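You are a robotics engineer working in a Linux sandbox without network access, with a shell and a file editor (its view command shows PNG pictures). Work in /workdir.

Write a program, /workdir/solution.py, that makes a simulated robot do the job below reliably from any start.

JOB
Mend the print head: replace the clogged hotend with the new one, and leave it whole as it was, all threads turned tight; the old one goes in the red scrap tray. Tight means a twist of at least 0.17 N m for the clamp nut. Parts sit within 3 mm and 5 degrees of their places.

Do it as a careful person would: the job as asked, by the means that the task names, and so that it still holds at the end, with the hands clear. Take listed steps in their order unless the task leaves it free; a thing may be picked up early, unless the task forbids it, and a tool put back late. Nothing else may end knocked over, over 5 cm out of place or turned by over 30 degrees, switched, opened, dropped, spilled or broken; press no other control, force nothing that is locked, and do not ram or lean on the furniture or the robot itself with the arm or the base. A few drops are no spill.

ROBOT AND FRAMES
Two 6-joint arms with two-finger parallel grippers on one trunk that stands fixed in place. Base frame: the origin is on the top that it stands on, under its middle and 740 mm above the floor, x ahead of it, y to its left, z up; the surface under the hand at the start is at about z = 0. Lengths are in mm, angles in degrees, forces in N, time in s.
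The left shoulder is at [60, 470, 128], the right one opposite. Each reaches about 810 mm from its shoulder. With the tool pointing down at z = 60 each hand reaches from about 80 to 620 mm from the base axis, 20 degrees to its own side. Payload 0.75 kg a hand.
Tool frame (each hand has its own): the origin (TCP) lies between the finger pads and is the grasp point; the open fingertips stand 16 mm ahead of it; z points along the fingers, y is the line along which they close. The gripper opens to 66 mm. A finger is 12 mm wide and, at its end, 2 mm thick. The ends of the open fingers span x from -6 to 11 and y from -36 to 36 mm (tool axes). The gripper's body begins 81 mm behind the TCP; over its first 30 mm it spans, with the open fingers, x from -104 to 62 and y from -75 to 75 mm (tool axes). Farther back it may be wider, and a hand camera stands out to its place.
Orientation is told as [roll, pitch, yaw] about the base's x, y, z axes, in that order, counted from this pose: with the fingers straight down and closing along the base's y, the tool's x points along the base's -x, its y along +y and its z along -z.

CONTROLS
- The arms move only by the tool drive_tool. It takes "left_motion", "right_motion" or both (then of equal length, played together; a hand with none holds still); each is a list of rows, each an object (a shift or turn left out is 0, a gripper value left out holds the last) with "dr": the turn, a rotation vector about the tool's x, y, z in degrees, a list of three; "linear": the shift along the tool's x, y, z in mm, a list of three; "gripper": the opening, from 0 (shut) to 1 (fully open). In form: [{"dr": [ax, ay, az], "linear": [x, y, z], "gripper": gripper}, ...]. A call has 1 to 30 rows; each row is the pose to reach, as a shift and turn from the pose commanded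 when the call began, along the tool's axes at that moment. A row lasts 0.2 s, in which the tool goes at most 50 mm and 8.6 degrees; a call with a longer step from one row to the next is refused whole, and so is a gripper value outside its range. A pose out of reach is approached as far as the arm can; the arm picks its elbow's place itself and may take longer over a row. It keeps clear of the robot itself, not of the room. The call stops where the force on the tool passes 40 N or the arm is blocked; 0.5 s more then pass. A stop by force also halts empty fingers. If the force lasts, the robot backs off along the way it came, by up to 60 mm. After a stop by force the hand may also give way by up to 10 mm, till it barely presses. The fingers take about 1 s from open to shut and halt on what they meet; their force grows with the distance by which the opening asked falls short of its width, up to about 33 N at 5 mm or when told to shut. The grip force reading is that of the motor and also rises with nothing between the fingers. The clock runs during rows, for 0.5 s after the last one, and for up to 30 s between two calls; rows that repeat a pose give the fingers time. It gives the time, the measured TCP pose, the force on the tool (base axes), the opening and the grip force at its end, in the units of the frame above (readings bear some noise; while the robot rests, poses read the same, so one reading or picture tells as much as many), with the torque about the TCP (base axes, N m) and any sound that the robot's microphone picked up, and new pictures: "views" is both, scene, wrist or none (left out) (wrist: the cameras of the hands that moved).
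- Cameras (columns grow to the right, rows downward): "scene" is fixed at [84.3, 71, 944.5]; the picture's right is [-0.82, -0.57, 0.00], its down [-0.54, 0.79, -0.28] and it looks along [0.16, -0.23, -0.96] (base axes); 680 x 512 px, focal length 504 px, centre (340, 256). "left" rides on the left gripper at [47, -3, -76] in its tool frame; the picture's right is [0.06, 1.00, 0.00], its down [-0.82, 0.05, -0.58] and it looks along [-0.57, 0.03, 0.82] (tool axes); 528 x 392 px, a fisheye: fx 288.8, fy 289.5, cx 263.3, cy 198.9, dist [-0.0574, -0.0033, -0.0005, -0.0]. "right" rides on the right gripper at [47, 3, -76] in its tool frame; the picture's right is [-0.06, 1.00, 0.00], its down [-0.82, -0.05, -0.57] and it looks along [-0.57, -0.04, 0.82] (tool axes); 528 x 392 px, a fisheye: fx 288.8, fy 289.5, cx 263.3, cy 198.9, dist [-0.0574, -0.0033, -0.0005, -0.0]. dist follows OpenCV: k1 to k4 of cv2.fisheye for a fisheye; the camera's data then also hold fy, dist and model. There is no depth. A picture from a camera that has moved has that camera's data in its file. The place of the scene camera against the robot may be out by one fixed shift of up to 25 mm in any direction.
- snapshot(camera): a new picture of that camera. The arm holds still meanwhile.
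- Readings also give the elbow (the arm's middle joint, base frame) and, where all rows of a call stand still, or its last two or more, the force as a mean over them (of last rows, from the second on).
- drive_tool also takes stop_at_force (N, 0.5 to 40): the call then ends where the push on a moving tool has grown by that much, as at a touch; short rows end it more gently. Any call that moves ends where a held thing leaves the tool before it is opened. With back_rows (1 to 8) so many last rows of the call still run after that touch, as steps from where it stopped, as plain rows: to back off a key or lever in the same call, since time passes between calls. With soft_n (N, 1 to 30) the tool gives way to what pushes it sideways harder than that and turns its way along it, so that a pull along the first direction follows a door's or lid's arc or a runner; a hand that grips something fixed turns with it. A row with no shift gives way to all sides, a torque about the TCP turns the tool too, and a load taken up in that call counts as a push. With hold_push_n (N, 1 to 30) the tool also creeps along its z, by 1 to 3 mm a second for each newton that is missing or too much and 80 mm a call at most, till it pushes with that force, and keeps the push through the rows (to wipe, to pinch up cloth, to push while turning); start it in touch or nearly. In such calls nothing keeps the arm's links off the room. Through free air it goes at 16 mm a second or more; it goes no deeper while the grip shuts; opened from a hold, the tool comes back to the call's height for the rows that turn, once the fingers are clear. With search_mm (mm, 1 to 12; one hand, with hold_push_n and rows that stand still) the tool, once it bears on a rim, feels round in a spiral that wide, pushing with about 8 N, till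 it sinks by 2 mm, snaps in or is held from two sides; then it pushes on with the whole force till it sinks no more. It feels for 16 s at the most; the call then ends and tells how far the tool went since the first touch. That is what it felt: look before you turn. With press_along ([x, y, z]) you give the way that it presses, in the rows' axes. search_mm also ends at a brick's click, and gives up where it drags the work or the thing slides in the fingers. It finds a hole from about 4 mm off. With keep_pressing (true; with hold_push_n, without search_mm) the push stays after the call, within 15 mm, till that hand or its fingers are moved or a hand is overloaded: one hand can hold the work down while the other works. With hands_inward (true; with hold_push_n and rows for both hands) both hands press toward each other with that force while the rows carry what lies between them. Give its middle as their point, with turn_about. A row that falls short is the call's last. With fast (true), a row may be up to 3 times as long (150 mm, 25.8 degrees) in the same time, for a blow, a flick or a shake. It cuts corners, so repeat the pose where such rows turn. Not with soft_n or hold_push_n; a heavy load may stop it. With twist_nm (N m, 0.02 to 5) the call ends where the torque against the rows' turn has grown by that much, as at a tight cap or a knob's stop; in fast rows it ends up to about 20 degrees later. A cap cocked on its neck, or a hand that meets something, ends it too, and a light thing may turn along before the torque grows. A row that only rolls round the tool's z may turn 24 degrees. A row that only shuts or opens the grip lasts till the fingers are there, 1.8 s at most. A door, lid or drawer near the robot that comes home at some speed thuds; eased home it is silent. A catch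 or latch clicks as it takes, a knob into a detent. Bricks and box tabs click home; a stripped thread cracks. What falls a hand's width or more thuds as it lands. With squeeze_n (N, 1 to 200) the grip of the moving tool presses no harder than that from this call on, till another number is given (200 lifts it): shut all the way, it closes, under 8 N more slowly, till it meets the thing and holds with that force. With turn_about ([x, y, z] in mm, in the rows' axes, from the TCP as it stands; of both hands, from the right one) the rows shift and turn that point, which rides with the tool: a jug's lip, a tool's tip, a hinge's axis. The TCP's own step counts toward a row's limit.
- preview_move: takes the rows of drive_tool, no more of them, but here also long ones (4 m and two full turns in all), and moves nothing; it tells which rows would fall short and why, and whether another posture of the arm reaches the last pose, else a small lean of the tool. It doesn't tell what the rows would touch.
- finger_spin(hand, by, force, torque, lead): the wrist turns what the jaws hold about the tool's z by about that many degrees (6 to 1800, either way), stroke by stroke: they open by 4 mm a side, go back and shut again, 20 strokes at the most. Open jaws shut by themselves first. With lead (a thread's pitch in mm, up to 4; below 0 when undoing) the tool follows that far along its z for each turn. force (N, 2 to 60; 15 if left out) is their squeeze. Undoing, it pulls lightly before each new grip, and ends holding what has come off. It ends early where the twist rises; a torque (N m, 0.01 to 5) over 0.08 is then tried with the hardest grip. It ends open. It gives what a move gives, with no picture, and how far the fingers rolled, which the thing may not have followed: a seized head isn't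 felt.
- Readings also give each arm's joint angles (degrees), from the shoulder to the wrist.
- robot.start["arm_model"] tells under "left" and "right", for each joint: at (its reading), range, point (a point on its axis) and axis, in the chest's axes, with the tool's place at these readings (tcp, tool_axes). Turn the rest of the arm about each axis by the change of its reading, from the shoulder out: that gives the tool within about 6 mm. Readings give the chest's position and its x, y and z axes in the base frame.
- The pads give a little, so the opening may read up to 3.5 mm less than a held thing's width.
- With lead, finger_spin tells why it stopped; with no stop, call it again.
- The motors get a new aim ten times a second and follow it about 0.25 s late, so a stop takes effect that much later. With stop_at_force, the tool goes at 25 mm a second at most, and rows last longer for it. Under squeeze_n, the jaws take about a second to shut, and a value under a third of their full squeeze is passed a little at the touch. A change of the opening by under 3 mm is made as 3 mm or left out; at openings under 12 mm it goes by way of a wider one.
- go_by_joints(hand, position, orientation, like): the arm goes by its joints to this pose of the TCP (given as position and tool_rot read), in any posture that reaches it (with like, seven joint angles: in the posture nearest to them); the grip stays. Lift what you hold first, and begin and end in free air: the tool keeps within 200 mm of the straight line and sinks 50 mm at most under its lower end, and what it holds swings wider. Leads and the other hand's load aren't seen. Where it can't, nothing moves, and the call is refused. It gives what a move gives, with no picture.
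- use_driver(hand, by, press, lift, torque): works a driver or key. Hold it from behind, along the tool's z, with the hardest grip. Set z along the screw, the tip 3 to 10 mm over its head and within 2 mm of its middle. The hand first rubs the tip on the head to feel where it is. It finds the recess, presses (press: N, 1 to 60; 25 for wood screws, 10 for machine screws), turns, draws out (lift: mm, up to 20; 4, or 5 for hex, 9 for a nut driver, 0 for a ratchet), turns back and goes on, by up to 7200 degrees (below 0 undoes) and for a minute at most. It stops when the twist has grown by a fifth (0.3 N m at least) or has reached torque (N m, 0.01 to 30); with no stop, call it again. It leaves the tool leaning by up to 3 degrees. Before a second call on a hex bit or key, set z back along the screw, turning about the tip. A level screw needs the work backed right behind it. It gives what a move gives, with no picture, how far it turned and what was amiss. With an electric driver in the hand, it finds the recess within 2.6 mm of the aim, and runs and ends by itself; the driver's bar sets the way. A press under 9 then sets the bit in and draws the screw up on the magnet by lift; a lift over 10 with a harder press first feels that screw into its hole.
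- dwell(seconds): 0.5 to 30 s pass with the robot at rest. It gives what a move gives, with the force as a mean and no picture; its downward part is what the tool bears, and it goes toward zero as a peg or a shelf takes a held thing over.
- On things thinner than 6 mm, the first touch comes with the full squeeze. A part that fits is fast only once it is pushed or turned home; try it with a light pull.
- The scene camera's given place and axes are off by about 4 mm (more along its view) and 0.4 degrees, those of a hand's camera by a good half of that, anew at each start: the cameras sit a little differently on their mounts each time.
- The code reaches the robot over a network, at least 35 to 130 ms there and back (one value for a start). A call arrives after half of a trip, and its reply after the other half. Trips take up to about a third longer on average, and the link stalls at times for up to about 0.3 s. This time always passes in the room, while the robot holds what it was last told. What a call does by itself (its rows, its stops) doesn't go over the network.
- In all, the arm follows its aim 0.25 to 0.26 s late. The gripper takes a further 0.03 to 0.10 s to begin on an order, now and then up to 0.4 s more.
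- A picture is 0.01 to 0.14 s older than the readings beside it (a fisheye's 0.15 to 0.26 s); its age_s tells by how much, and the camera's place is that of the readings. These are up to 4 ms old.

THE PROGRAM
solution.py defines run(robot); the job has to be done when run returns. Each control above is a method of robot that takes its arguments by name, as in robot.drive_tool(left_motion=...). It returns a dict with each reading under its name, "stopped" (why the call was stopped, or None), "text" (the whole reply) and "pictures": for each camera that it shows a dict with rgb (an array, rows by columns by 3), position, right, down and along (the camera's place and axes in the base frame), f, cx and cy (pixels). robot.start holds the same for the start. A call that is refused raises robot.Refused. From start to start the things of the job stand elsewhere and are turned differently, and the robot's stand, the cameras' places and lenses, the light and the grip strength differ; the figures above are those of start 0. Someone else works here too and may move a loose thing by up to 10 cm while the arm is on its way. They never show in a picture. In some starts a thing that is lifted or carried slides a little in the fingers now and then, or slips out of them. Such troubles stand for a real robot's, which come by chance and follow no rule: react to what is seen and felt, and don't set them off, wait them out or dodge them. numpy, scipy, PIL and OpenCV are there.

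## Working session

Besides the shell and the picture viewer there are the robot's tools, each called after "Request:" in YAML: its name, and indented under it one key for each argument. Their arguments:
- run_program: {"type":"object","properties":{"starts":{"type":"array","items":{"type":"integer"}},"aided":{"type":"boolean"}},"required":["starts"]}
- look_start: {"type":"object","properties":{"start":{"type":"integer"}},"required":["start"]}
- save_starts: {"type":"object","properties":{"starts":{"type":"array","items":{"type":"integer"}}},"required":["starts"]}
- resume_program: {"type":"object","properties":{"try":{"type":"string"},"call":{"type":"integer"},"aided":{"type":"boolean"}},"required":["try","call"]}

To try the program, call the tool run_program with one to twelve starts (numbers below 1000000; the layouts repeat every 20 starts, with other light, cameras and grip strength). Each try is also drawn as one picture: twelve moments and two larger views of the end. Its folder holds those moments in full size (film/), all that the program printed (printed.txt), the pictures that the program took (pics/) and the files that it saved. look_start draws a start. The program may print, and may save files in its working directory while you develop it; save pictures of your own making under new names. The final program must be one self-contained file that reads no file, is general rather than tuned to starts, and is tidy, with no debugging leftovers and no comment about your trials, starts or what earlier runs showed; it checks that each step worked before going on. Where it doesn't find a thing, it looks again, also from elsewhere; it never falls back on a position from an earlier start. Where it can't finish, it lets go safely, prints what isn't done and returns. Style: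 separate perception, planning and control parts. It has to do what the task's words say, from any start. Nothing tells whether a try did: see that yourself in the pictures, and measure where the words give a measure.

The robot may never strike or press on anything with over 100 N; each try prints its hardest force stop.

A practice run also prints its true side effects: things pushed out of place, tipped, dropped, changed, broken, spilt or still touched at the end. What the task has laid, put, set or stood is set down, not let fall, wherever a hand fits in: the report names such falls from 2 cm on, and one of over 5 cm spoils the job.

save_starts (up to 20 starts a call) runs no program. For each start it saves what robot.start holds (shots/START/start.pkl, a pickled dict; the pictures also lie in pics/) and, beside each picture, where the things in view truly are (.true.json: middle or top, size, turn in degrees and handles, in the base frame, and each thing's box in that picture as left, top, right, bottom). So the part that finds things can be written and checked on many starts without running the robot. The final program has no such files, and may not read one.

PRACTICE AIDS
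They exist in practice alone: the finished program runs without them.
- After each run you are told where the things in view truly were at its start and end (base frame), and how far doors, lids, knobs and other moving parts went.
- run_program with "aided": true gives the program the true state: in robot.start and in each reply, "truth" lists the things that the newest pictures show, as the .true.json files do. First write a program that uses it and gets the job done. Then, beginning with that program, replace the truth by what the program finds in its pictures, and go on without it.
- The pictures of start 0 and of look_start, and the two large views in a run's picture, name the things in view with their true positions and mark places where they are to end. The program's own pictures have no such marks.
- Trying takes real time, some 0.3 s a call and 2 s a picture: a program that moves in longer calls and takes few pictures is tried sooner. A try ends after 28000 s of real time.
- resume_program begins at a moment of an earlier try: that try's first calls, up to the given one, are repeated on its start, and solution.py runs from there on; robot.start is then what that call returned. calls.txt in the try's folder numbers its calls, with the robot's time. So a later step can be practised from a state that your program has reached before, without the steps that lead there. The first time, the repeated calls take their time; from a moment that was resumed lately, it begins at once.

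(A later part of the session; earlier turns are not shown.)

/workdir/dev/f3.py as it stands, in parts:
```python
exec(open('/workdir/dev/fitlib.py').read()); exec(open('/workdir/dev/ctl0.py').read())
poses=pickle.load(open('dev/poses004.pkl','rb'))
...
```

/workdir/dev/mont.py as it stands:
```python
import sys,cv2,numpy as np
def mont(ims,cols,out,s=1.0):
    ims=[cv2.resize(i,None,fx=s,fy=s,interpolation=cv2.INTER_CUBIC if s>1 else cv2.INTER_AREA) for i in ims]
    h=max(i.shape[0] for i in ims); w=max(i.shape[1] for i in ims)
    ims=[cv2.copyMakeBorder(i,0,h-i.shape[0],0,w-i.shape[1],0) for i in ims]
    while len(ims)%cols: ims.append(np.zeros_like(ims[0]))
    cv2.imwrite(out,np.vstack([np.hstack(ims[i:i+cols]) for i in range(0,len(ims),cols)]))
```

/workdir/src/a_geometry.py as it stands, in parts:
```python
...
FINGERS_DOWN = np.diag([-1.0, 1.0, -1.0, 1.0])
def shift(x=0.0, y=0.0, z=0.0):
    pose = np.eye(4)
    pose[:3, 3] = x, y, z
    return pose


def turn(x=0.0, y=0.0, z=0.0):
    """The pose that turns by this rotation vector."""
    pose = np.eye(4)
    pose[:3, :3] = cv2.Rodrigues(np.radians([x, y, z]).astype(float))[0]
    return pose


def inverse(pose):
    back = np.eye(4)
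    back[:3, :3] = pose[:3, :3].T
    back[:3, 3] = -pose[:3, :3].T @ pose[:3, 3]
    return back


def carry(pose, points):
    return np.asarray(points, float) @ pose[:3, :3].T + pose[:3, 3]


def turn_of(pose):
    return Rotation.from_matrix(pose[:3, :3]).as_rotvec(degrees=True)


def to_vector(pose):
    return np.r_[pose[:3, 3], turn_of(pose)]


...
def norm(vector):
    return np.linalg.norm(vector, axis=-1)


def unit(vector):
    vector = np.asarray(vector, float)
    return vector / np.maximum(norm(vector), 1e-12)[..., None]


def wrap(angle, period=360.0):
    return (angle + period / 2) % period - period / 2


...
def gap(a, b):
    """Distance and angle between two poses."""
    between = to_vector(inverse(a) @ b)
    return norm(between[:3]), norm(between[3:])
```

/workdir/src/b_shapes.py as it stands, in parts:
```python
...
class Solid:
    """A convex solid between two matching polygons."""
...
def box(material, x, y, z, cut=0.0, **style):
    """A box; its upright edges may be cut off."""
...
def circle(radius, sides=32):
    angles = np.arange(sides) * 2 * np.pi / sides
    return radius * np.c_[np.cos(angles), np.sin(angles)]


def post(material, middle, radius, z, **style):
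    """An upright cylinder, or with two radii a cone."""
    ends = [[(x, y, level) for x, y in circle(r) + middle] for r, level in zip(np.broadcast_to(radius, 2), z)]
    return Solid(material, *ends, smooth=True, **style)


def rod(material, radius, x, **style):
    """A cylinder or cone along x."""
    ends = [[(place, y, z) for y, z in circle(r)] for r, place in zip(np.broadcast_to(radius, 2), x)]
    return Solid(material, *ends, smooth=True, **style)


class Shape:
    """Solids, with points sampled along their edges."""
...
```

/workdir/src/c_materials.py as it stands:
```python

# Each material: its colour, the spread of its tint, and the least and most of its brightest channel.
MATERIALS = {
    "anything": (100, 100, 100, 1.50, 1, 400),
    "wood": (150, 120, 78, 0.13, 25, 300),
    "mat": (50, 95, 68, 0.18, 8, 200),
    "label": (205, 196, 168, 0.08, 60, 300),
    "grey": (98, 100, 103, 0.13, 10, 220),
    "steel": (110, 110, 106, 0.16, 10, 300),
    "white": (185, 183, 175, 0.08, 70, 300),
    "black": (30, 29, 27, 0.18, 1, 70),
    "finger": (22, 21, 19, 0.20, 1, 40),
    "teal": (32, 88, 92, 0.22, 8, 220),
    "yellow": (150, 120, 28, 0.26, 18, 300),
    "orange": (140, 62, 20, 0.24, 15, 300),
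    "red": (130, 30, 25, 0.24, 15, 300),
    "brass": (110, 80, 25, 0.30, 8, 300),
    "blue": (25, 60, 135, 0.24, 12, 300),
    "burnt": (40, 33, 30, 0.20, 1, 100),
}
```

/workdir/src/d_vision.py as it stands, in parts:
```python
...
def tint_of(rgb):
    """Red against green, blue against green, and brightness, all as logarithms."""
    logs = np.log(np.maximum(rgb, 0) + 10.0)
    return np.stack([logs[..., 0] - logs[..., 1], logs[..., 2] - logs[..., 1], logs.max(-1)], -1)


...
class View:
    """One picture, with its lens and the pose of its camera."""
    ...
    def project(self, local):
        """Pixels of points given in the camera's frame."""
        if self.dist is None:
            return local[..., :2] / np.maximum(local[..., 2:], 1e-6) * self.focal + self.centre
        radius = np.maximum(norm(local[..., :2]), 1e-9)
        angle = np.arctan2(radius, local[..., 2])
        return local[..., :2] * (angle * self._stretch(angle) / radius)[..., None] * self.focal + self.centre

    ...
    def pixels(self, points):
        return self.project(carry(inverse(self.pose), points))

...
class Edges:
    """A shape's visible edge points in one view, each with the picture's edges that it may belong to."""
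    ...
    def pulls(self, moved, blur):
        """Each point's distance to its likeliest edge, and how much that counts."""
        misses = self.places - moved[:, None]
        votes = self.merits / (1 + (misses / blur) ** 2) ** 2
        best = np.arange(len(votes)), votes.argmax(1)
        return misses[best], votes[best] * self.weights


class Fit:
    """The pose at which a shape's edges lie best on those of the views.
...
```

```bash
cd /workdir && cat > src/c_parts.py <<'EOF'

# The work frame has its origin on the table under the middle of the clamp and its x along the hotend,
# toward the motor. The loose parts have their origins in the middle of their undersides, the hotends
# in the middle of their heat sinks.
BOARD_TOP = 9.3
BOARD_X, BOARD_Y = (-79.8, 140.0), (-300.0, 300.0)

KIT = Shape([
    box("wood", BOARD_X, BOARD_Y, (0, BOARD_TOP)),
    box("label", (-76, -62), (-50, 50), (8, BOARD_TOP + 0.2)),
    box("grey", (-59, 70.5), (-40.4, 40.4), (BOARD_TOP, 15.1)),
    box("black", (-52.7, 64.7), (-34.7, 34.7), (9, 15.12), outlined=False),
    box("teal", (-52, 63), (-34, 34), (9, 15.4)),
    box("steel", (20, 62), (-21, 21), (15.3, 39.2), cut=3.9),
    box("teal", (11, 20), (-12, 12), (15.3, 39.3)),
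    *[post("teal", (0, y), 7, (15.3, 31)) for y in (-18, 18)],
])
SHROUD = Shape([
    box("yellow", (-16, 16), (-28, 28), (30.7, 32.7)),
    box("yellow", (-16, 16), (26, 28), (0, 30.7)),
    box("yellow", (-16, 16), (-28, -26), (0, 30.7)),
    box("black", (-15, 15), (-15, 15), (32.7, 42.7), cut=1.2),
    post("white", (0, 0), 5.85, (35, 42.72)),
], spacing=1.0)
NUT = Shape([post("red", (0, 0), 11.57, (0, 14)), post("brass", (0, 0), 4.8, (1, 14.02))], spacing=1.0)
CLAMP = Shape([
    box("orange", (-2.55, 2.55), (-12, 12), (5, 14)),
    *[post("orange", (0, y), 7, (0, 14)) for y in (-18, 18)],
    *[post("black", (0, y), 3.3, (9, 14.02)) for y in (-18, 18)],
], spacing=1.0)
OLD = Shape([rod("burnt", 9, (-32, 32), outlined=False)])
SEATS = {"shroud": shift(-31, 0, 15.3), "nut": shift(0, -18, 45), "clamp": shift(0, 0, 31), "old": shift(-25, 0, 31)}
SHAPES = {"shroud": SHROUD, "nut": NUT, "clamp": CLAMP, "old": OLD}


def fingers(opening):
    """Both fingers, in the tool's frame."""
    solids = []
    for side in (-1, 1):
        def section(x, y, z):
            return [(x[i], side * (opening / 2 + y[j]), z) for i, j in ((0, 0), (1, 0), (1, 1), (0, 1))]
        solids += [Solid("finger", section((-1.16, 8.55), (-0.08, 2.28), 16), section((-21.35, 19.94), (5.61, 26.7), -40)),
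                   Solid("finger", section((-21, 23), (5, 29), -37), section((-30, 32), (6, 29), -50), outlined=False),
                   Solid("finger", section((-30, 32), (6, 29), -50), section((-30, 27), (6, 29), -75), outlined=False)]
    return Shape(solids, spacing=1.0)

EOF
cat > src/f_control.py <<'EOF'

# =============================================================================
# Control: one soft arm
# =============================================================================

JOINTS = [0, 1, 3, 4, 5, 6]


def difference(a, b):
    """The shift and turn, in base axes, that lead from pose b to pose a."""
    return np.r_[a[:3, 3] - b[:3, 3], turn_of(a @ inverse(b))]


class Chain:
    """The arm's kinematics."""

    def __init__(self, start, side):
        model = start["arm_model"][side]
        chest = shift(*start["chest position"])
        chest[:3, :3] = np.array(start["chest axes"]).T
        self.zero = np.array(model["at"])[JOINTS]
        self.limits = np.array(model["range"])[JOINTS]
        self.points = carry(chest, model["point"])[JOINTS]
        self.axes = unit(np.array(model["axis"])[JOINTS] @ chest[:3, :3].T)
        tool = shift(*model["tcp"])
        tool[:3, :3] = Rotation.from_matrix(np.array(model["tool_axes"]).T).as_matrix()
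        self.tool = chest @ tool

    def solve(self, joints):
        """The tool's pose, its rates per degree of each joint, and a point on each joint."""
        link, points, axes = np.eye(4), [], []
        for point, axis, angle in zip(self.points, self.axes, joints - self.zero):
            points.append(carry(link, point))
            axes.append(link[:3, :3] @ axis)
            link = link @ shift(*point) @ turn(*(axis * angle)) @ shift(*-point)
        tool, points, axes = link @ self.tool, np.array(points), np.array(axes)
        return tool, np.vstack([np.radians(np.cross(axes, tool[:3, 3] - points)).T, axes.T]), points

    def pose(self, joints):
        return self.solve(joints)[0]

    def joints(self, pose, near):
        """The joint angles for a pose, nearest to the given ones; None where there are none."""
        for _ in range(25):
            tool, rates, _ = self.solve(near)
            miss = difference(pose, tool)
            if np.abs(miss).max() < 1e-3:
                return near
            step = np.linalg.solve(rates.T @ rates + 1e-4 * np.eye(6), rates.T @ miss)
            near = near + step * min(1.0, 25 / np.abs(step).max())
        return None


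class Arm:
    """Moves one hand to true poses in the work frame.

    The readings are off by a fixed angle in each joint; pictures of the kit tell these (see correct).
    Each joint trails its command by its friction and sag; coming to a pose always from the same
    side makes that lag repeat, so that it can be measured and added to the command (see arrive).
    """

    def __init__(self, robot, side):
        self.robot, self.side = robot, side
        self.chain = Chain(robot.start, side)
        self._read(robot.start)
        self.command = self.joints.copy()
        self.lag = np.zeros(6)
        self.work = np.eye(4)
        self.errors = np.zeros(9)
        self.error_spread = np.diag(np.square([1.5, 1, 1, 2, 2, 2, 20, 20, 2]))
        self.corrected_at = self.joints

    def _read(self, reply):
        self.reply = reply
        self.reading = shift(*reply[self.side + "_position"])
        self.reading[:3, :3] = Rotation.from_euler("xyz", reply[self.side + "_tool_rot"], degrees=True).as_matrix()
        self.reading = self.reading @ FINGERS_DOWN
        coarse = np.array(reply[self.side + "_joint angles"])[JOINTS]
        fine = self.chain.joints(self.reading, coarse)
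        self.joints = coarse if fine is None else fine
        self.opening = reply[self.side + "_gripper_width"]
        self.force = np.array(reply[self.side + "_contact_force"])
        self.torque = np.array(reply[self.side + "_wrist_torque"])

    @property
    def frame(self):
        """The work frame in the base frame."""
        return shift(*self.errors[6:8]) @ self.work @ turn(z=self.errors[8])

    def pose_at(self, joints):
        return inverse(self.frame) @ self.chain.pose(joints + self.errors[:6])

    @property
    def pose(self):
        return self.pose_at(self.joints)

    def correct(self, seen, doubt):
        """Take in a true pose of the tool, seen with this standard deviation (a Kalman step)."""
        travel = np.abs(self.joints - self.corrected_at) @ [1, 1, 1, 0.5, 0.5, 0.1]
        self.corrected_at = self.joints
        spread = self.error_spread + np.diag([1, 1, 1, 2, 2, 2, 0, 0, 0]) * (3e-4 + 3e-4 * travel)
        before = self.errors
        for _ in range(3):
            tool, rates, _ = self.chain.solve(self.joints + self.errors[:6])
            lever = np.radians(np.cross([0, 0, 1], tool[:3, 3] - self.frame[:3, 3]))
            rates = np.c_[rates, -np.eye(6)[:, :2], -np.r_[lever, 0, 0, 1]]
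            gain = spread @ rates.T @ np.linalg.inv(rates @ spread @ rates.T + np.diag(np.square(doubt)))
            self.errors = before + gain @ (difference(self.frame @ seen, tool) + rates @ (self.errors - before))
        self.error_spread = spread - gain @ rates @ spread

    def joints_for(self, pose, near=None):
        """The joint readings at which the tool truly has this pose; None where it is out of easy reach."""
        if near is None:
            near = np.array([55.0, 15.0, 90.0, 0.0, 75.0, 0.0])
            flat = self.chain.pose(near)
            near[5] = difference(self.frame @ pose, flat)[5] * np.sign(self.chain.axes[5, 2])
        joints = self.chain.joints(self.frame @ pose, near + self.errors[:6])
        if joints is None:
            return None
        joints = joints - self.errors[:6]
        joints[5] = wrap(joints[5])
        margin = np.array([6, 6, 22, 6, 6, 6])
        inside = (joints > self.chain.limits[:, 0] + margin) & (joints < self.chain.limits[:, 1] - margin)
        return joints if inside.all() else None

    def drive(self, commands, opening=None, **options):
        """Play joint commands as rows; tell whether all of them ran."""
        for first in range(0, len(commands), 30):
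            batch = commands[first:first + 30]
            origin = inverse(self.chain.pose(self.command))
            steps = [to_vector(origin @ self.chain.pose(command)).tolist() for command in batch]
            rows = [{"linear": step[:3], "dr": step[3:]} for step in steps]
            if opening is not None:
                rows[0]["gripper"] = float(np.clip(opening / 66, 0, 1))
            self._read(self.robot.drive_tool(**{self.side + "_motion": rows}, **options))
            trace("drive", side=self.side, cmd=batch[-1], q=self.joints, pose=self.pose, reply=self.reply)  #DEV
            if self.reply["stopped"]:
                dbg("STOPPED", self.reply["stopped"])  #DEV
                self.command = self.joints + self.lag
                return False
            self.command = batch[-1]
        return True

    def ramp(self, start, end, speed=40.0):
        """Joint commands from start to end, at most speed mm a row."""
        distance, angle = gap(self.chain.pose(start), self.chain.pose(end))
        count = int(max(distance / speed, angle / 7.5, np.abs(end - start).max() / 7.5)) + 1
        return list(np.linspace(start, end, count + 1)[1:])

EOF
cat > dev/debug.py <<'EOF'
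import pickle, atexit
np.set_printoptions(precision=2, suppress=True, linewidth=200)
_log = None
def trace(kind, **data):
    global _log
    if _log is None: _log = open('trace.pkl', 'wb')
    if 'reply' in data: data['reply'] = {k: v for k, v in data['reply'].items() if k not in ('pictures', 'arm_model')}
    pickle.dump(dict(kind=kind, **data), _log); _log.flush()
def dbg(*a):
    with open('dbg.txt', 'a') as f: print(*[('%.2f' % x if isinstance(x, (float, np.floating)) else x) for x in a], file=f)
EOF
cat > dev/exp_common.py <<'EOF'
def down(x,y,z,yaw=0,pitch=0,roll=0): return shift(x,y,z)@turn(z=yaw)@turn(y=pitch)@turn(x=roll)@FINGERS_DOWN
def white_balance(rgb):
    colours = rgb.reshape(-1, 3).astype(float)
    grey = colours[(colours.max(1) > 50) & (norm(tint_of(colours)[:, :2]) < 0.3)]
    return 1 / np.median(grey / grey[:, 1:2], 0)
def hide_fingers(view, mount, opening):
    hidden = np.zeros(view.clear.shape, np.uint8)
    for solid in fingers(opening).solids:
        lines = np.linspace(solid.corners[:, None], solid.corners[None], 7).reshape(-1, 3)
        cv2.fillConvexPoly(hidden, cv2.convexHull(view.project(carry(inverse(mount), lines)).round().astype(np.int32)), 1)
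    view.clear = cv2.dilate(hidden, np.ones((5, 5), np.uint8)) == 0
class Hand(Arm):
    def setup(s):
        hx,hy,_=[o for o in s.robot.start['truth'] if o['name']=='repair kit board'][0]['centre']
        s.work=shift(hx-30,hy,0); p=s.robot.start['pictures'].get(s.side) or s.robot.snapshot(camera=s.side)['pictures'][s.side]
        s.bal=white_balance(p['rgb']); s.mount=inverse(s.reading)@View(p).told; s.parts=dict(SEATS); s.first=True
    def go(s,T,hold=1,speed=40,**kw):
        q=s.joints_for(T)+s.lag; return s.drive(s.ramp(s.command,q,speed)+[q]*hold,**kw)
    def grip(s,w,n=2,**kw): s.drive([s.command]*n,opening=w,**kw); dbg('grip',w,s.opening,s.reply[s.side+'_finger_force'])
    def pic(s):
        r=s.robot.snapshot(camera=s.side); s.p=r['pictures'][s.side]; s.truth=r.get('truth'); return View(s.p,s.bal)
    def calibrate(s):
        v=s.pic(); v.pose=s.mount; f=Fit([v],fingers(s.opening),np.eye(4),(2,2,2,.2,.2,.2),reaches=(16,8,4,2),pivot=s.mount)
        s.mount=inverse(f.pose)@s.mount; dbg('mount',to_vector(s.mount),f.score,f.doubt)
        trace('pic',tag='cal',side=s.side,pic=s.p,bal=s.bal,mount=s.mount,w=s.opening,cam=s.pose@s.mount,parts=dict(s.parts))
    def look(s,tag=''):
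        v=s.pic(); hide_fingers(v,s.mount,s.opening); v.pose=s.pose@s.mount
        oth=[(SHAPES[k],p) for k,p in s.parts.items()]
        if s.first:
            f=max((Fit([v],KIT,np.eye(4),(8,8,8,4,4,4),oth,(24,12,6,3),pivot=s.pose,start=v.pose@turn(a,b,0)@inverse(v.pose)) for a in (-4,0,4) for b in (-4,0,4)),key=lambda f:f.score)
        else: f=Fit([v],KIT,np.eye(4),(2,2,2,1,1,1),oth,(6,3),pivot=s.pose)
        s.first=False; seen=inverse(f.pose)@s.pose
        if f.score>.25: s.correct(seen,f.doubt+.05)
        dbg('look',tag,f.score,f.support,'innov',f.state,'doubt',f.doubt,'pos',s.pose[:3,3])
        v.pose=seen@s.mount
        trace('pic',tag=tag,side=s.side,pic=s.p,bal=s.bal,mount=s.mount,w=s.opening,cam=v.pose,parts=dict(s.parts),truth=s.truth,q=s.joints)
        return v
    def say(s,tag): dbg(tag,'t',s.reply['time'],'pose',to_vector(s.pose@FINGERS_DOWN),'lag',s.command-s.joints,'F',s.force,'M',s.torque,'w',s.opening)
EOF
cat > dev/mkexp.sh <<'EOF'
#!/bin/bash
cd /workdir; cat src/a_geometry.py dev/debug.py src/b_shapes.py src/c_materials.py src/c_parts.py src/d_vision.py src/f_control.py dev/exp_common.py - > solution.py
EOF
chmod +x dev/mkexp.sh; dev/mkexp.sh <<'EOF'
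def run(robot):
    L=Hand(robot,'left'); A=Hand(robot,'right'); L.setup(); A.setup()
    trace('start',start=robot.start)
    L.go(down(20,420,220))
    A.go(down(20,-90,140)); A.grip(44); A.calibrate(); A.grip(66)
    T=down(-15,-10,95); A.go(T); A.look(); A.look()
    q=A.joints_for(T)
    J=A.chain.solve(q)[1]; dn=np.linalg.solve(J,[0,0,-1,0,0,0]); dbg(dn,J)
    side=np.array([1.,0,0,1.6,0,1.2])
    for h,sc,n in ((20,1,1),(20,1,3),(20,1,6),(30,1.5,6),(14,.7,4)):
        for k in range(5):
            pre=q-dn*h-side*sc
            A.drive([pre,pre]+list(np.linspace(pre,q,n+1)[1:])+[q]); A.say(str((h,sc,n)))
    A.look()
    A.go(down(30,-90,80)); A.grip(0); A.go(down(30,-90,35)); A.look('board')
    for z in (30,26,22,18,14,10,5,0,-10,-20,-10,0,10,20,30,40):
        A.go(down(30,-90,z),hold=4); A.say('press%d'%z)
EOF
```

```text
(no output)
```

Request:
run_program:
  starts: [6]
  aided: true

```text
start 6: the program crashed; ended at 0 s after 0 calls; force stops 0; side effects: none; picture: runs/005_start6/film.png
truly, at the start (base frame, mm): new hotend middle [130.0, 21.0, 20.0], turned -100.0 degrees; hotend clamp middle [190.0, -55.0, 38.0], turned -90.0 degrees; clamp nut middle [190.0, -73.0, 52.0], turned -90.0 degrees; fan shroud middle [159.0, -55.0, 37.0], turned -90.0 degrees; clogged hotend middle [165.0, -55.0, 31.0], turned -90.0 degrees; red scrap tray top [180.0, -245.0, 13.0], turned -90.0 degrees; print head carriage middle [197.0, -55.0, 30.0], turned -90.0 degrees; repair kit board middle [220.0, -55.0, 8.0], turned -90.0 degrees; print head leaflet middle [480.0, -173.0, 133.0], turned -81.0 degrees; red scrap tray middle [180.0, -245.0, 20.0], turned -90.0 degrees
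truly, at the end (base frame, mm): new hotend middle [130.0, 21.0, 20.0], turned -100.0 degrees; hotend clamp middle [190.0, -55.0, 38.0], turned -90.0 degrees; clamp nut middle [190.0, -73.0, 52.0], turned -90.0 degrees; fan shroud middle [159.0, -55.0, 37.0], turned -90.0 degrees; clogged hotend middle [165.0, -55.0, 31.0], turned -90.0 degrees; red scrap tray top [180.0, -245.0, 13.0], turned -90.0 degrees; print head carriage middle [197.0, -55.0, 30.0], turned -90.0 degrees; repair kit board middle [220.0, -55.0, 8.0], turned -90.0 degrees; print head leaflet middle [480.0, -173.0, 133.0], turned -81.0 degrees; red scrap tray middle [180.0, -245.0, 20.0], turned -90.0 degrees
Traceback (most recent call last):
  File "solution.py", line 226, in <module>
    OLD = Shape([rod("burnt", 9, (-32, 32), outlined=False)])
  File "solution.py", line 174, in __init__
    (self.points, self.tangents, self.sides, self.sharp, self.weights, self.owner, self.edge, self.part) = map(np.concatenate, zip(*columns))
    ^^^^^^^^^^^^^^^^^^^^^^^^^^^^^^^^^^^^^^^^^^^^^^^^^^^^^^^^^^^^^^^^^^^^^^^^^^^^^^^^^^^^^^^^^^^^^^^^^^^^
ValueError: not enough values to unpack (expected 8, got 0)
```

```bash
cd /workdir && cat $(ls -d runs/* | tail -1)/dbg.txt | sed 's/  */ /g; s/\[ /[/g'
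```

```text
cat: runs/005_start6/dbg.txt: No such file or directory
```

```bash
cd /workdir && sed -i 's/rod("burnt", 9, (-32, 32), outlined=False)/rod("burnt", 10, (-32, 32))/' src/c_parts.py solution.py && python3 -c "import runpy; runpy.run_path('solution.py')"
```

```text
(no output)
```

Request:
run_program:
  starts: [6]
  aided: true

```text
start 6: the program ran to its end; ended at 87 s after 54 calls; force stops 5, the hardest at 55 N; side effects: none; picture: runs/006_start6/film.png
truly, at the start (base frame, mm): new hotend middle [130.0, 21.0, 20.0], turned -100.0 degrees; hotend clamp middle [190.0, -55.0, 38.0], turned -90.0 degrees; clamp nut middle [190.0, -73.0, 52.0], turned -90.0 degrees; fan shroud middle [159.0, -55.0, 37.0], turned -90.0 degrees; clogged hotend middle [165.0, -55.0, 31.0], turned -90.0 degrees; red scrap tray top [180.0, -245.0, 13.0], turned -90.0 degrees; print head carriage middle [197.0, -55.0, 30.0], turned -90.0 degrees; repair kit board middle [220.0, -55.0, 8.0], turned -90.0 degrees; print head leaflet middle [480.0, -173.0, 133.0], turned -81.0 degrees; red scrap tray middle [180.0, -245.0, 20.0], turned -90.0 degrees
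truly, at the end (base frame, mm): new hotend middle [133.0, 28.0, 20.0], turned -100.0 degrees; hotend clamp middle [193.0, -47.0, 38.0], turned -90.0 degrees; clamp nut middle [193.0, -65.0, 52.0], turned -90.0 degrees; fan shroud middle [162.0, -47.0, 37.0], turned -90.0 degrees; clogged hotend middle [168.0, -47.0, 31.0], turned -89.0 degrees; red scrap tray top [183.0, -237.0, 13.0], turned -90.0 degrees; red scrap tray middle [183.0, -237.0, 20.0], turned -90.0 degrees; print head carriage middle [200.0, -47.0, 30.0], turned -90.0 degrees; repair kit board middle [223.0, -47.0, 8.0], turned -90.0 degrees; yellow towel middle [275.0, 439.0, 25.0], its own corners [[305.0, 539.0, 8.0], [205.0, 458.0, 1.0], [249.0, 318.0, 3.0], [324.0, 486.0, 15.0]], 20% lying open; print head leaflet middle [480.0, -173.0, 133.0], turned -81.0 degrees
```

```bash
cd /workdir && cat > dev/last.sh <<'EOF'
#!/bin/bash
cat ${1:-$(ls -d /workdir/runs/* | tail -1)}/dbg.txt | sed 's/  */ /g; s/\[ /[/g; s/ \]/]/g'
EOF
chmod +x dev/last.sh; dev/last.sh | sed '/^(/s/ F .*//; /^(/s/ t [0-9.]* / /'
```

```text
grip 44 44.00 0.00
mount [47.15 3.77 -76.82 -27.01 -28.63 90.27] 0.60 [0.28 0.26 0.31 0.16 0.17 0.1]
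grip 66 66.00 0.10
look 0.43 187.99 innov [3.73 4.33 -2.13 -1.91 1.2 1.75] doubt [0.3 0.42 0.28 0.3 0.2 0.11] pos [-11.87 -20.01 89.6]
look 0.46 208.95 innov [0.07 -0.22 -0.23 0.05 0.09 0.] doubt [0.28 0.38 0.27 0.27 0.19 0.11] pos [-11.83 -19.89 89.47]
[0. 0.07 0.11 0. -0.17 -0.01] [[-7.15 -0.15 -1.46 -3.1 -1. -0.]
 [1.94 -0.52 -5.1 0.93 -3.34 -0.]
 [0. -7.41 -5. 0.1 -0.09 -0.]
 [0. -0.96 -0.96 0.26 -0.96 -0.02]
 [0. 0.28 0.28 0.9 0.29 0.03]
 [1. 0. 0. -0.35 0.03 -1.]]
(20, 1, 1) pose [-12.76 -11.13 95.41 -0.33 -0.74 0.05] lag [-0.04 0.04 0.02 0.85 -0.18 -0.29]
(20, 1, 1) pose [-12.66 -9.41 97.39 -0.13 -0.84 0.15] lag [-0.12 0.01 0.47 0.9 -0.38 -0.28]
(20, 1, 1) pose [-12.24 -10.91 96.82 -0.43 -0.84 0.15] lag [-0.04 0.03 0.33 0.98 -0.55 -0.24]
(20, 1, 1) pose [-11.76 -10.31 96.6 -0.13 -0.94 0.05] lag [-0.01 0.08 0.2 1.01 -0.16 -0.31]
(20, 1, 1) pose [-12.06 -8.89 96.8 -0.03 -1.15 0.05] lag [-0.18 -0.04 0.42 1.19 -0.11 -0.55]
(20, 1, 3) pose [-10.95 -9.99 97.61 -0.23 -1.04 0.05] lag [0.03 0.01 0.51 1.14 -0.47 -0.32]
(20, 1, 3) pose [-12.46 -9.2 96.4 -0.13 -0.95 0.05] lag [-0.14 -0.08 0.41 1.01 -0.2 -0.44]
(20, 1, 3) pose [-12.36 -10.41 95.31 -0.22 -0.94 -0.04] lag [-0.1 -0.01 0.08 1.04 -0.04 -0.51]
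(20, 1, 3) pose [-12.07 -9.9 97.08 0.07 -0.94 0.05] lag [-0.04 0.18 0.15 0.95 -0.01 -0.32]
(20, 1, 3) pose [-11.56 -10.1 97. -0.13 -1.04 0.05] lag [-0.04 0.08 0.28 1.11 -0.22 -0.37]
(20, 1, 6) pose [-11.85 -10.4 96.82 -0.23 -1.04 0.05] lag [-0.08 0.07 0.26 1.14 -0.28 -0.42]
(20, 1, 6) pose [-12.35 -9.9 97.4 -0.13 -0.94 0.25] lag [-0.1 0.09 0.34 1. -0.32 -0.2]
(20, 1, 6) pose [-11.96 -10.92 96. -0.23 -0.84 0.05] lag [0.02 0.08 0.08 0.93 -0.16 -0.25]
(20, 1, 6) pose [-11.57 -10.41 96.5 -0.13 -0.94 0.05] lag [0.02 0.08 0.18 1. -0.14 -0.28]
(20, 1, 6) pose [-11.56 -10.4 95.92 -0.23 -1.04 0.06] lag [-0.04 -0. 0.18 1.14 -0.13 -0.38]
(30, 1.5, 6) pose [-13.65 -10.42 97.18 -0.13 -0.74 0.15] lag [-0.16 0.2 0.15 0.8 -0.27 -0.29]
(30, 1.5, 6) pose [-11.87 -10.1 97.09 -0.03 -0.94 0.15] lag [-0.02 0.14 0.21 0.98 -0.13 -0.21]
(30, 1.5, 6) pose [-13.45 -10.31 95.5 -0.12 -0.95 0.06] lag [-0.23 0.09 -0.04 1.01 0.07 -0.53]
(30, 1.5, 6) pose [-12.42 -10.79 96.73 -0.23 -1.24 0.26] lag [-0.23 0.19 0.06 1.34 -0.15 -0.45]
(30, 1.5, 6) pose [-11.25 -9.79 97.21 -0.23 -1.04 0.15] lag [-0.02 -0.03 0.49 1.13 -0.41 -0.27]
(14, 0.7, 4) pose [-11.66 -10.71 95.91 -0.33 -0.84 0.05] lag [0.04 -0.03 0.23 0.95 -0.3 -0.24]
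(14, 0.7, 4) pose [-11.95 -10.8 95.53 -0.23 -1.14 0.06] lag [-0.12 0.08 -0.01 1.24 0.01 -0.5]
(14, 0.7, 4) pose [-11.76 -10.71 96.41 -0.33 -0.84 0.05] lag [0.03 0. 0.28 0.95 -0.38 -0.26]
(14, 0.7, 4) pose [-11.97 -10.01 95.8 -0.13 -0.94 0.06] lag [-0.05 -0.01 0.17 1.01 -0.04 -0.35]
(14, 0.7, 4) pose [-12.17 -10.42 96.19 -0.23 -0.74 0.05] lag [0.02 0. 0.24 0.82 -0.26 -0.22]
look 0.46 226.73 innov [0.41 0.12 -0.16 -0.12 -0.01 0.08] doubt [0.3 0.45 0.25 0.29 0.19 0.11] pos [-11.92 -10.49 96.09]
grip 0 0.00 25.60
look board 0.41 69.77 innov [0.84 1.75 1.5 0.3 -0.17 -0.02] doubt [0.51 0.28 0.44 0.22 0.46 0.32] pos [33.04 -89.59 39.1]
press30 t 66.50 pose [33.17 -88.97 32.68 0.16 -0.84 0.14] lag [-0. 0.22 0.3 0.84 0.01 -0.36] F [0.3 0.3 1.5] M [-0.07 0.05 -0.02] w 0.00
press26 t 68.10 pose [32.93 -88.95 28.38 0.07 -0.83 0.16] lag [-0.05 0.16 0.32 0.89 -0.05 -0.42] F [-0.3 -0.7 1.5] M [-0.05 0.03 -0.01] w 0.00
press22 t 69.70 pose [33. -88.95 25.97 0.07 -0.82 0.17] lag [-0.04 0.35 0.42 0.88 -0.33 -0.4] F [-1.2 -2.6 7.9] M [-0.14 0.11 0.04] w 0.00
press18 t 71.20 pose [32.98 -88.94 25.96 0.27 -0.93 0.18] lag [-0.04 0.94 0.48 0.89 -0.76 -0.41] F [-2.4 -4.2 19.3] M [-0.21 0.22 0.05] w 0.00
press14 t 72.80 pose [33.07 -88.63 25.95 0.47 -1.03 0.29] lag [-0.05 1.49 0.59 0.9 -1.21 -0.32] F [-5.2 -8.5 27.1] M [-0.29 0.38 0.07] w 0.00
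press10 t 74.30 pose [33.86 -86.82 26. 0.96 -1.24 0.4] lag [-0.05 1.97 0.83 0.85 -1.39 -0.18] F [-5.5 -10.2 31.8] M [-0.36 0.41 0.04] w 0.00
STOPPED stopped in row 2 (right hand): the force on the tool passed its limit at 46 N (the readings are from after the stop); the commanded pose is now the measured one
press5 t 75.30 pose [34.56 -85.01 26.26 1.45 -1.55 0.52] lag [0. 0. 0. 0. 0. 0.] F [0.5 0.5 1.] M [0.1 -0.04 0.01] w 0.00
STOPPED stopped in row 3 (right hand): the force on the tool passed its limit at 49 N (the readings are from after the stop); the commanded pose is now the measured one
press0 t 76.30 pose [34.33 -84.41 26.33 1.66 -1.35 0.52] lag [0. 0. 0. 0. 0. 0.] F [0.3 -1. 2.7] M [0.1 0.06 -0.02] w 1.50
STOPPED stopped in row 3 (right hand): the force on the tool passed its limit at 53 N (the readings are from after the stop); the commanded pose is now the measured one
press-10 t 77.40 pose [37.49 -77.08 26.55 3.63 -2.21 0.39] lag [0. 0. 0. 0. 0. 0.] F [1.3 0.6 1.4] M [0.09 -0.03 -0.02] w 1.50
STOPPED stopped in row 3 (right hand): the force on the tool passed its limit at 55 N (the readings are from after the stop); the commanded pose is now the measured one
press-20 t 78.40 pose [37.93 -75.79 26.58 4.14 -2.1 0.6] lag [0. 0. 0. 0. 0. 0.] F [1.4 0.1 5.7] M [-0.1 0.08 0.03] w 4.00
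STOPPED stopped in row 3 (right hand): the force on the tool passed its limit at 48 N (the readings are from after the stop); the commanded pose is now the measured one
press-10 t 79.60 pose [37.92 -75.68 26.57 4.24 -2.11 0.5] lag [0. 0. 0. 0. 0. 0.] F [0.8 -2.1 5.4] M [0.04 0. -0.05] w 4.20
press0 t 81.10 pose [37.62 -75.48 26.37 4.24 -2.02 0.4] lag [0.11 3.15 1.41 -0.21 0.14 0.64] F [-0.5 -1.7 30.7] M [-0.16 0.2 0.09] w 4.20
press10 t 82.70 pose [37.22 -77.2 26.3 3.85 -1.76 -0.52] lag [0.18 1.91 0.89 -0.23 1.43 -0.2] F [2.1 5.8 17.6] M [0.17 0.03 -0.03] w 2.80
press20 t 84.30 pose [33.58 -83.74 26.28 1.88 -0.79 -0.5] lag [0.13 0.71 0.4 -0.19 0.93 -0.25] F [1.3 2.7 5.4] M [0.12 0.04 -0.03] w 3.80
press30 t 85.80 pose [30.05 -90.35 26.05 -0.09 0.08 -0.44] lag [0.05 -0.47 -0.23 -0.04 0.58 -0.37] F [0.9 0.4 -1.5] M [0.08 0. 0.] w 4.00
press40 t 87.40 pose [28.16 -93.27 33.15 -0.89 0.38 -0.28] lag [-0.06 -0.71 -0.56 0.07 0.3 -0.38] F [0.6 0. -1.7] M [0.04 0.02 -0.01] w 4.00
```

```bash
cd /workdir && dev/mkexp.sh <<'EOF'
def run(robot):
    L=Hand(robot,'left'); A=Hand(robot,'right'); L.setup(); A.setup()
    trace('start',start=robot.start)
    L.go(down(20,420,220))
    T=down(-15,-10,95); A.go(T)
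    q=A.command.copy(); sg=np.array([1,1,-1,1,-1,1])
    trace('mark')
    for a in list(range(1,11))+list(range(9,-13,-1))+list(range(-11,9))+[8]*4:
        A.drive([q+sg*a*.1])
EOF
```

```text
(no output)
```

Request:
run_program:
  starts: [6,1]
  aided: true

```text
start 6: the program ran to its end; ended at 49 s after 58 calls; force stops 0; side effects: none; picture: runs/007_start6/film.png
truly, at the start (base frame, mm): new hotend middle [130.0, 21.0, 20.0], turned -100.0 degrees; hotend clamp middle [190.0, -55.0, 38.0], turned -90.0 degrees; clamp nut middle [190.0, -73.0, 52.0], turned -90.0 degrees; fan shroud middle [159.0, -55.0, 37.0], turned -90.0 degrees; clogged hotend middle [165.0, -55.0, 31.0], turned -90.0 degrees; red scrap tray top [180.0, -245.0, 13.0], turned -90.0 degrees; print head carriage middle [197.0, -55.0, 30.0], turned -90.0 degrees; repair kit board middle [220.0, -55.0, 8.0], turned -90.0 degrees; print head leaflet middle [480.0, -173.0, 133.0], turned -81.0 degrees; red scrap tray middle [180.0, -245.0, 20.0], turned -90.0 degrees
truly, at the end (base frame, mm): new hotend middle [131.0, 24.0, 20.0], turned -100.0 degrees; hotend clamp middle [190.0, -55.0, 38.0], turned -90.0 degrees; clamp nut middle [190.0, -73.0, 52.0], turned -90.0 degrees; fan shroud middle [159.0, -55.0, 37.0], turned -90.0 degrees; clogged hotend middle [165.0, -55.0, 31.0], turned -90.0 degrees; red scrap tray top [180.0, -245.0, 13.0], turned -90.0 degrees; print head carriage middle [197.0, -55.0, 30.0], turned -90.0 degrees; repair kit board middle [220.0, -55.0, 8.0], turned -90.0 degrees; red scrap tray middle [180.0, -245.0, 20.0], turned -90.0 degrees; yellow towel middle [275.0, 439.0, 25.0], its own corners [[305.0, 539.0, 8.0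], [205.0, 458.0, 1.0], [249.0, 318.0, 3.0], [324.0, 486.0, 15.0]], 20% lying open; print head leaflet middle [480.0, -173.0, 133.0], turned -81.0 degrees

start 1: the program ran to its end; ended at 53 s after 58 calls; force stops 0; side effects: none; picture: runs/007_start1/film.png
truly, at the start (base frame, mm): new hotend middle [126.0, -4.0, 11.0], turned 25.0 degrees; hotend clamp middle [290.0, -55.0, 38.0], turned -90.0 degrees; clamp nut middle [290.0, -73.0, 52.0], turned -90.0 degrees; fan shroud middle [259.0, -55.0, 37.0], turned -90.0 degrees; clogged hotend middle [265.0, -55.0, 31.0], turned -90.0 degrees; red scrap tray top [280.0, -245.0, 13.0], turned -90.0 degrees; print head carriage middle [297.0, -55.0, 30.0], turned -90.0 degrees; repair kit board middle [320.0, -55.0, 8.0], turned -90.0 degrees; red scrap tray middle [280.0, -245.0, 20.0], turned -90.0 degrees; print head leaflet middle [582.0, -219.0, 133.0], turned -91.0 degrees; yellow towel middle [375.0, 439.0, 25.0], its own corners [[405.0, 539.0, 8.0], [305.0, 458.0, 1.0], [349.0, 318.0, 3.0], [424.0, 486.0, 15.0]], 20% lying open
truly, at the end (base frame, mm): new hotend middle [126.0, -4.0, 11.0], turned 25.0 degrees; hotend clamp middle [290.0, -55.0, 38.0], turned -90.0 degrees; clamp nut middle [290.0, -73.0, 52.0], turned -90.0 degrees; fan shroud middle [259.0, -55.0, 37.0], turned -90.0 degrees; clogged hotend middle [265.0, -55.0, 31.0], turned -90.0 degrees; red scrap tray top [280.0, -245.0, 13.0], turned -90.0 degrees; print head carriage middle [297.0, -55.0, 30.0], turned -90.0 degrees; repair kit board middle [320.0, -55.0, 8.0], turned -90.0 degrees; red scrap tray middle [280.0, -245.0, 20.0], turned -90.0 degrees; yellow towel middle [375.0, 439.0, 25.0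], its own corners [[405.0, 539.0, 8.0], [305.0, 458.0, 1.0], [349.0, 318.0, 3.0], [424.0, 486.0, 15.0]], 20% lying open; print head leaflet middle [582.0, -219.0, 133.0], turned -91.0 degrees
```

```bash
cd /workdir && cat > dev/lib.py <<'EOF'
import glob as _g, pickle, sys, time, json
for _f in sorted(_g.glob('/workdir/src/*.py')): exec(compile(open(_f).read(),_f,'exec'))
sys.path.insert(0,'/workdir/dev')
from mont import mont
np.set_printoptions(precision=2,suppress=True,linewidth=220)
def trace(*a,**k): pass
def dbg(*a): pass
def load(run):
    out=[]
    with open(f'/workdir/runs/{run}/trace.pkl','rb') as f:
        try:
            while True: out.append(pickle.load(f))
        except EOFError: return out
def draw(view,things,s=3,crop=None,gamma=.7,edges=True):
    im=(255*(np.clip(view.rgb[...,::-1],0,255)/255.)**gamma).astype(np.uint8)
    im=cv2.resize(im,None,fx=s,fy=s,interpolation=cv2.INTER_CUBIC)
    for i,(sh,po) in enumerate(things if edges else []):
        e=Edges(view,sh,po,things[:i]+things[i+1:],2)
        if not len(e.index): continue
        m,v=e.pulls(np.zeros(len(e.index)),1.5); v=v/np.maximum(e.weights,1e-6)
        for p,vv in zip(e.pixels,v):
            q=((p+.5)*s-.5).round().astype(int); im[q[1]:q[1]+1+(s>3),q[0]:q[0]+1+(s>3)]=(0,255,0) if vv>.25 else (255,0,255)
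    if crop is not None:
        c,h=crop; h=np.broadcast_to(h,2); c=view.pixels(np.array(c,float)); im=cv2.getRectSubPix(im,(int(2*h[0]*s)|1,int(2*h[1]*s)|1),tuple(map(float,(c*s).round())))
    return im[::-1,::-1].copy()
def plot(series,out,cols=3,size=(400,300)):
    ims=[]
    for title,curves in series:
        im=np.full((size[1],size[0],3),255,np.uint8); al=np.vstack([np.c_[x,y] for x,y in curves]); lo,hi=al.min(0),al.max(0)
        for k,(x,y) in enumerate(curves):
            p=((np.c_[x,y]-lo)/(hi-lo+1e-9)*[size[0]-20,-(size[1]-50)]+[10,size[1]-10]).astype(np.int32); c=[(200,0,0),(0,0,200),(0,150,0),(0,0,0)][k%4]
            cv2.polylines(im,[p],False,c,1,cv2.LINE_AA); [cv2.circle(im,tuple(map(int,q)),2,c,-1) for q in p]
        cv2.putText(im,f'{title} x {lo[0]:.2f}..{hi[0]:.2f} y {lo[1]:.2f}..{hi[1]:.2f}',(5,15),0,.45,(0,0,0),1,cv2.LINE_AA); ims.append(im)
    mont(ims,cols,out)
EOF
python3 -c "
exec(open('dev/lib.py').read())
S=[]
for run in ('007_start6','007_start1'):
    T=load(run); k=[t['kind'] for t in T].index('mark'); D=T[k+1:]
    c=np.array([d['cmd'] for d in D]); q=np.array([d['q'] for d in D]); c0=c[0].copy()
    S+=[(f'J{j+1}',[(c[:,j]-c0[j],q[:,j]-c0[j])]) for j in range(6)]
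plot(S,'view/a.png',4,(400,260))
"
```

```text
(no output)
```

View /workdir/view/a.png

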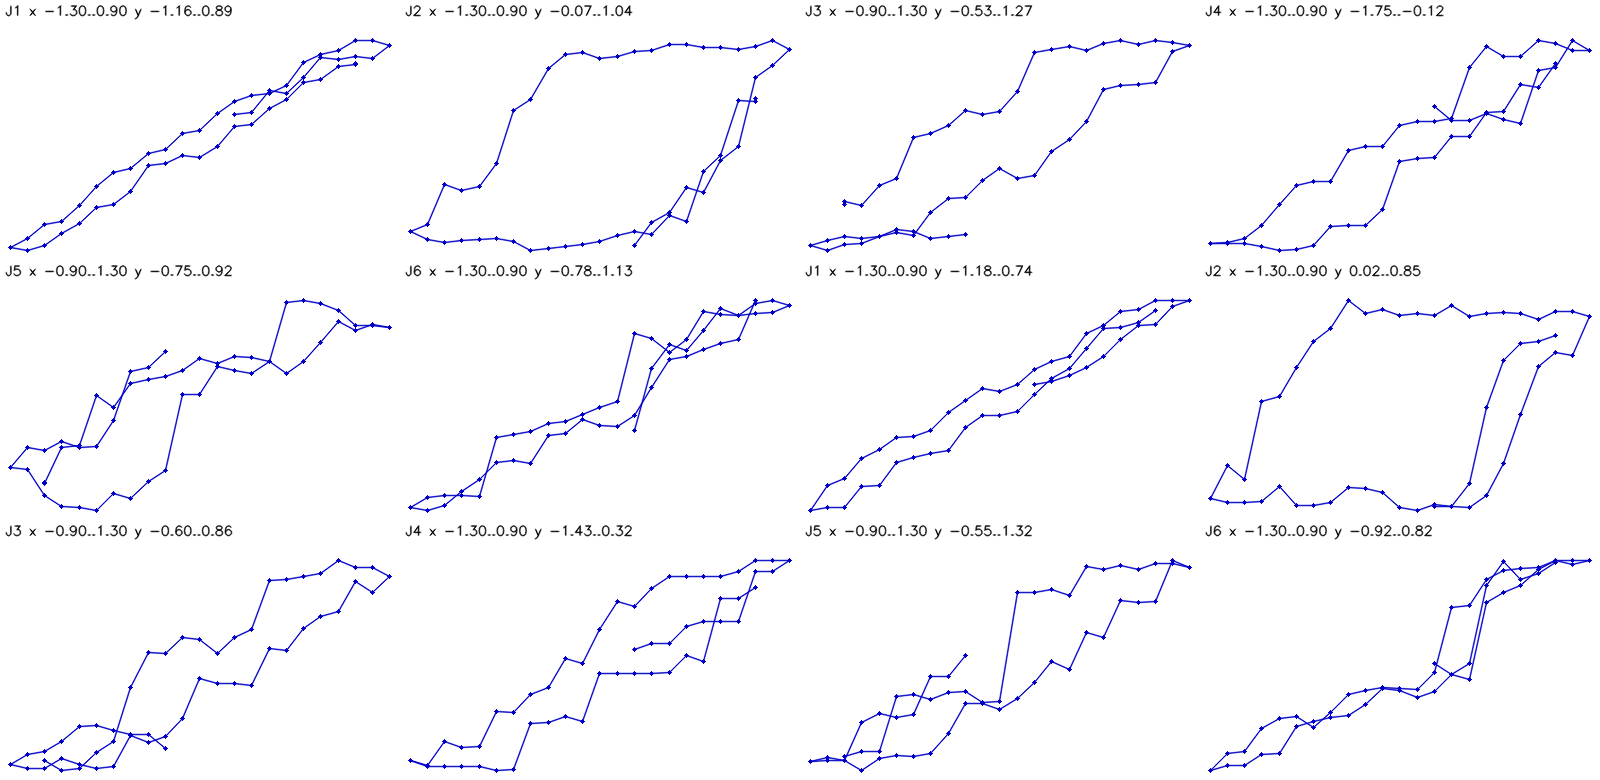

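```bash
cd /workdir && python3 - <<'EOF'
s=open('src/f_control.py').read()
s=s.replace('''JOINTS = [0, 1, 3, 4, 5, 6]
''','''JOINTS = [0, 1, 3, 4, 5, 6]
PLAY = np.array([0.1, 0.55, 0.3, 0.2, 0.2, 0.05])
''')
s=s.replace('''            self._read(self.robot.drive_tool(''','''            before = self.joints
            self._read(self.robot.drive_tool(''')
s=s.replace('''                self.command = self.joints + self.lag
                return False
            self.command = batch[-1]
        return True
''','''                self.command = self.joints.copy()
                return False
            self._learn_lag(batch, before)
        return True

    def _learn_lag(self, commands, before):
        """Follow the middle of each joint's play from what the last commands did."""
        strain = np.clip(self.command - before - self.lag, -PLAY, PLAY)
        for command in commands:
            strain, self.command = np.clip(strain + command - self.command, -PLAY, PLAY), command
        lead, moved = self.command - self.joints, self.joints - before
        if len(commands) == 1:
            strain = np.sign(moved) * PLAY
        self.lag = self.lag + np.where(np.abs(moved) > 0.12, 0.5 * (lead - strain - self.lag), 0)
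        self.lag = np.clip(self.lag, lead - 1.1 * PLAY, lead + 1.1 * PLAY)

    def command_for(self, joints, coming_from):
        return joints + self.lag + PLAY * np.clip((joints - coming_from) / 0.03, -1, 1)

    def settle(self, pose, across=0.4, height=0.6, angle=0.8, tries=14, point=(0, 0, 12)):
        """Nudge the joints till this point of the tool is where the pose has it."""
        for n in range(tries):
            miss = difference(pose @ shift(*point), self.pose @ shift(*point))
            if norm(miss[:2]) < across and abs(miss[2]) < height and norm(miss[3:]) < angle:
                dbg("settled", n, miss)  #DEV
                return True
            change = self.joints_for(pose, self.joints) - self.joints
            if norm(miss[3:]) < angle and np.abs(change[2:4]).max() < angle / 2:
                rates = np.stack([difference(self.pose_at(self.joints + 0.1 * axis) @ shift(*point), self.pose @ shift(*point))[:3] / 0.1
                                  for axis in np.eye(6)[[0, 1, 4]]], 1)
                fine = np.linalg.solve(rates, miss[:3])
                change = np.zeros(6)
                change[[0, 1, 4]] = np.where(np.abs(fine) * norm(rates.T) > 0.6 * np.array([across, height, across]), fine, 0)
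            else:
                change[np.abs(change) < [0.05, 0.08, 0.15, 0.15, 0.15, 0.2]] = 0
            self.drive([self.command_for(self.joints + 0.8 * change, self.joints)])
        dbg("NOT settled", miss)  #DEV
        return False
''')
open('src/f_control.py','w').write(s)
s=open('dev/exp_common.py').read()
s=s.replace("q=s.joints_for(T)+s.lag; return s.drive(s.ramp(s.command,q,speed)+[q]*hold,**kw)","""q1=s.joints_for(T); q0=s.joints; p0=s.pose[:3,3]; qs=s.ramp(q0,q1,speed); out=[]; last=q0
        for i,q in enumerate(qs):
            X=s.pose_at(q); X[:3,3]=p0+(T[:3,3]-p0)*(i+1)/len(qs); q=s.joints_for(X,q); out.append(s.command_for(q,last)); last=q
        rows=[]; last=s.command
        for q in out: rows+=s.ramp(last,q,48) if gap(s.chain.pose(last),s.chain.pose(q))[1]>8.4 or gap(s.chain.pose(last),s.chain.pose(q))[0]>49 else [q]; last=q
        return s.drive(rows+[rows[-1]]*hold,**kw)
    def to(s,T,**kw): s.go(T,hold=0,speed=kw.pop('speed',25)); s.settle(T,**kw)""")
open('dev/exp_common.py','w').write(s)
EOF
dev/mkexp.sh <<'EOF'
def run(robot):
    L=Hand(robot,'left'); A=Hand(robot,'right'); L.setup(); A.setup()
    trace('start',start=robot.start)
    L.go(down(20,420,220))
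    A.go(down(20,-90,140)); A.grip(44); A.calibrate(); A.grip(66)
    A.go(down(-15,-10,105)); A.look(); A.to(down(-28,0,85)); A.look()
    A.to(down(-28,0,70)); A.look(); A.to(down(-28,0,52),speed=10); A.look(); A.say('pre')
    A.grip(48,n=3); A.say('gripped'); A.look('gripped')
    for z in (54,56,58,60,63,66,70,76,84,92):
        A.go(down(-28,0,z),hold=2); A.say('lift%d'%z)
        if z in (58,66,92): A.look('lift')
    A.parts.pop('shroud')
    A.go(down(93,-110,92),speed=25); A.to(down(93,-110,54),speed=12,across=1,height=1); A.look('park')
    for z in (50,48,46,45):
        A.go(down(93,-110,z),hold=2); A.say('down%d'%z)
    A.grip(66); A.go(down(93,-110,95)); A.parts['shroud']=shift(90,-110,9.3); A.look('parked')
EOF
```

```text
(no output)
```

Request:
run_program:
  starts: [0]
  aided: true

```text
start 0: the program ran to its end; ended at 55 s after 57 calls; force stops 0; side effects: printhead base was pushed out of place; picture: runs/008_start0/film.png
truly, at the start (base frame, mm): new hotend middle [177.0, 72.0, 11.0], turned -19.0 degrees; hotend clamp middle [290.0, -55.0, 38.0], turned -90.0 degrees; clamp nut middle [290.0, -73.0, 52.0], turned -90.0 degrees; fan shroud middle [259.0, -55.0, 37.0], turned -90.0 degrees; clogged hotend middle [265.0, -55.0, 31.0], turned -90.0 degrees; red scrap tray top [280.0, -245.0, 13.0], turned -90.0 degrees; print head carriage middle [297.0, -55.0, 30.0], turned -90.0 degrees; repair kit board middle [320.0, -55.0, 8.0], turned -90.0 degrees; red scrap tray middle [280.0, -245.0, 20.0], turned -90.0 degrees; print head leaflet middle [564.0, -241.0, 133.0], turned -95.0 degrees
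truly, at the end (base frame, mm): new hotend middle [177.0, 72.0, 11.0], turned -19.0 degrees; hotend clamp middle [410.0, -164.0, 38.0], turned -89.0 degrees; clamp nut middle [410.0, -182.0, 52.0], turned -89.0 degrees; fan shroud middle [379.0, -165.0, 37.0], turned -89.0 degrees; clogged hotend middle [385.0, -165.0, 31.0], turned -89.0 degrees; red scrap tray top [280.0, -245.0, 13.0], turned -90.0 degrees; print head carriage middle [418.0, -164.0, 30.0], turned -89.0 degrees; red scrap tray middle [280.0, -245.0, 20.0], turned -90.0 degrees; repair kit board middle [320.0, -55.0, 8.0], turned -90.0 degrees; print head leaflet middle [565.0, -241.0, 133.0], turned -95.0 degrees; yellow towel middle [375.0, 439.0, 25.0], its own corners [[405.0, 539.0, 8.0], [305.0, 458.0, 1.0], [349.0, 318.0, 3.0], [424.0, 486.0, 15.0]], 20% lying open
```

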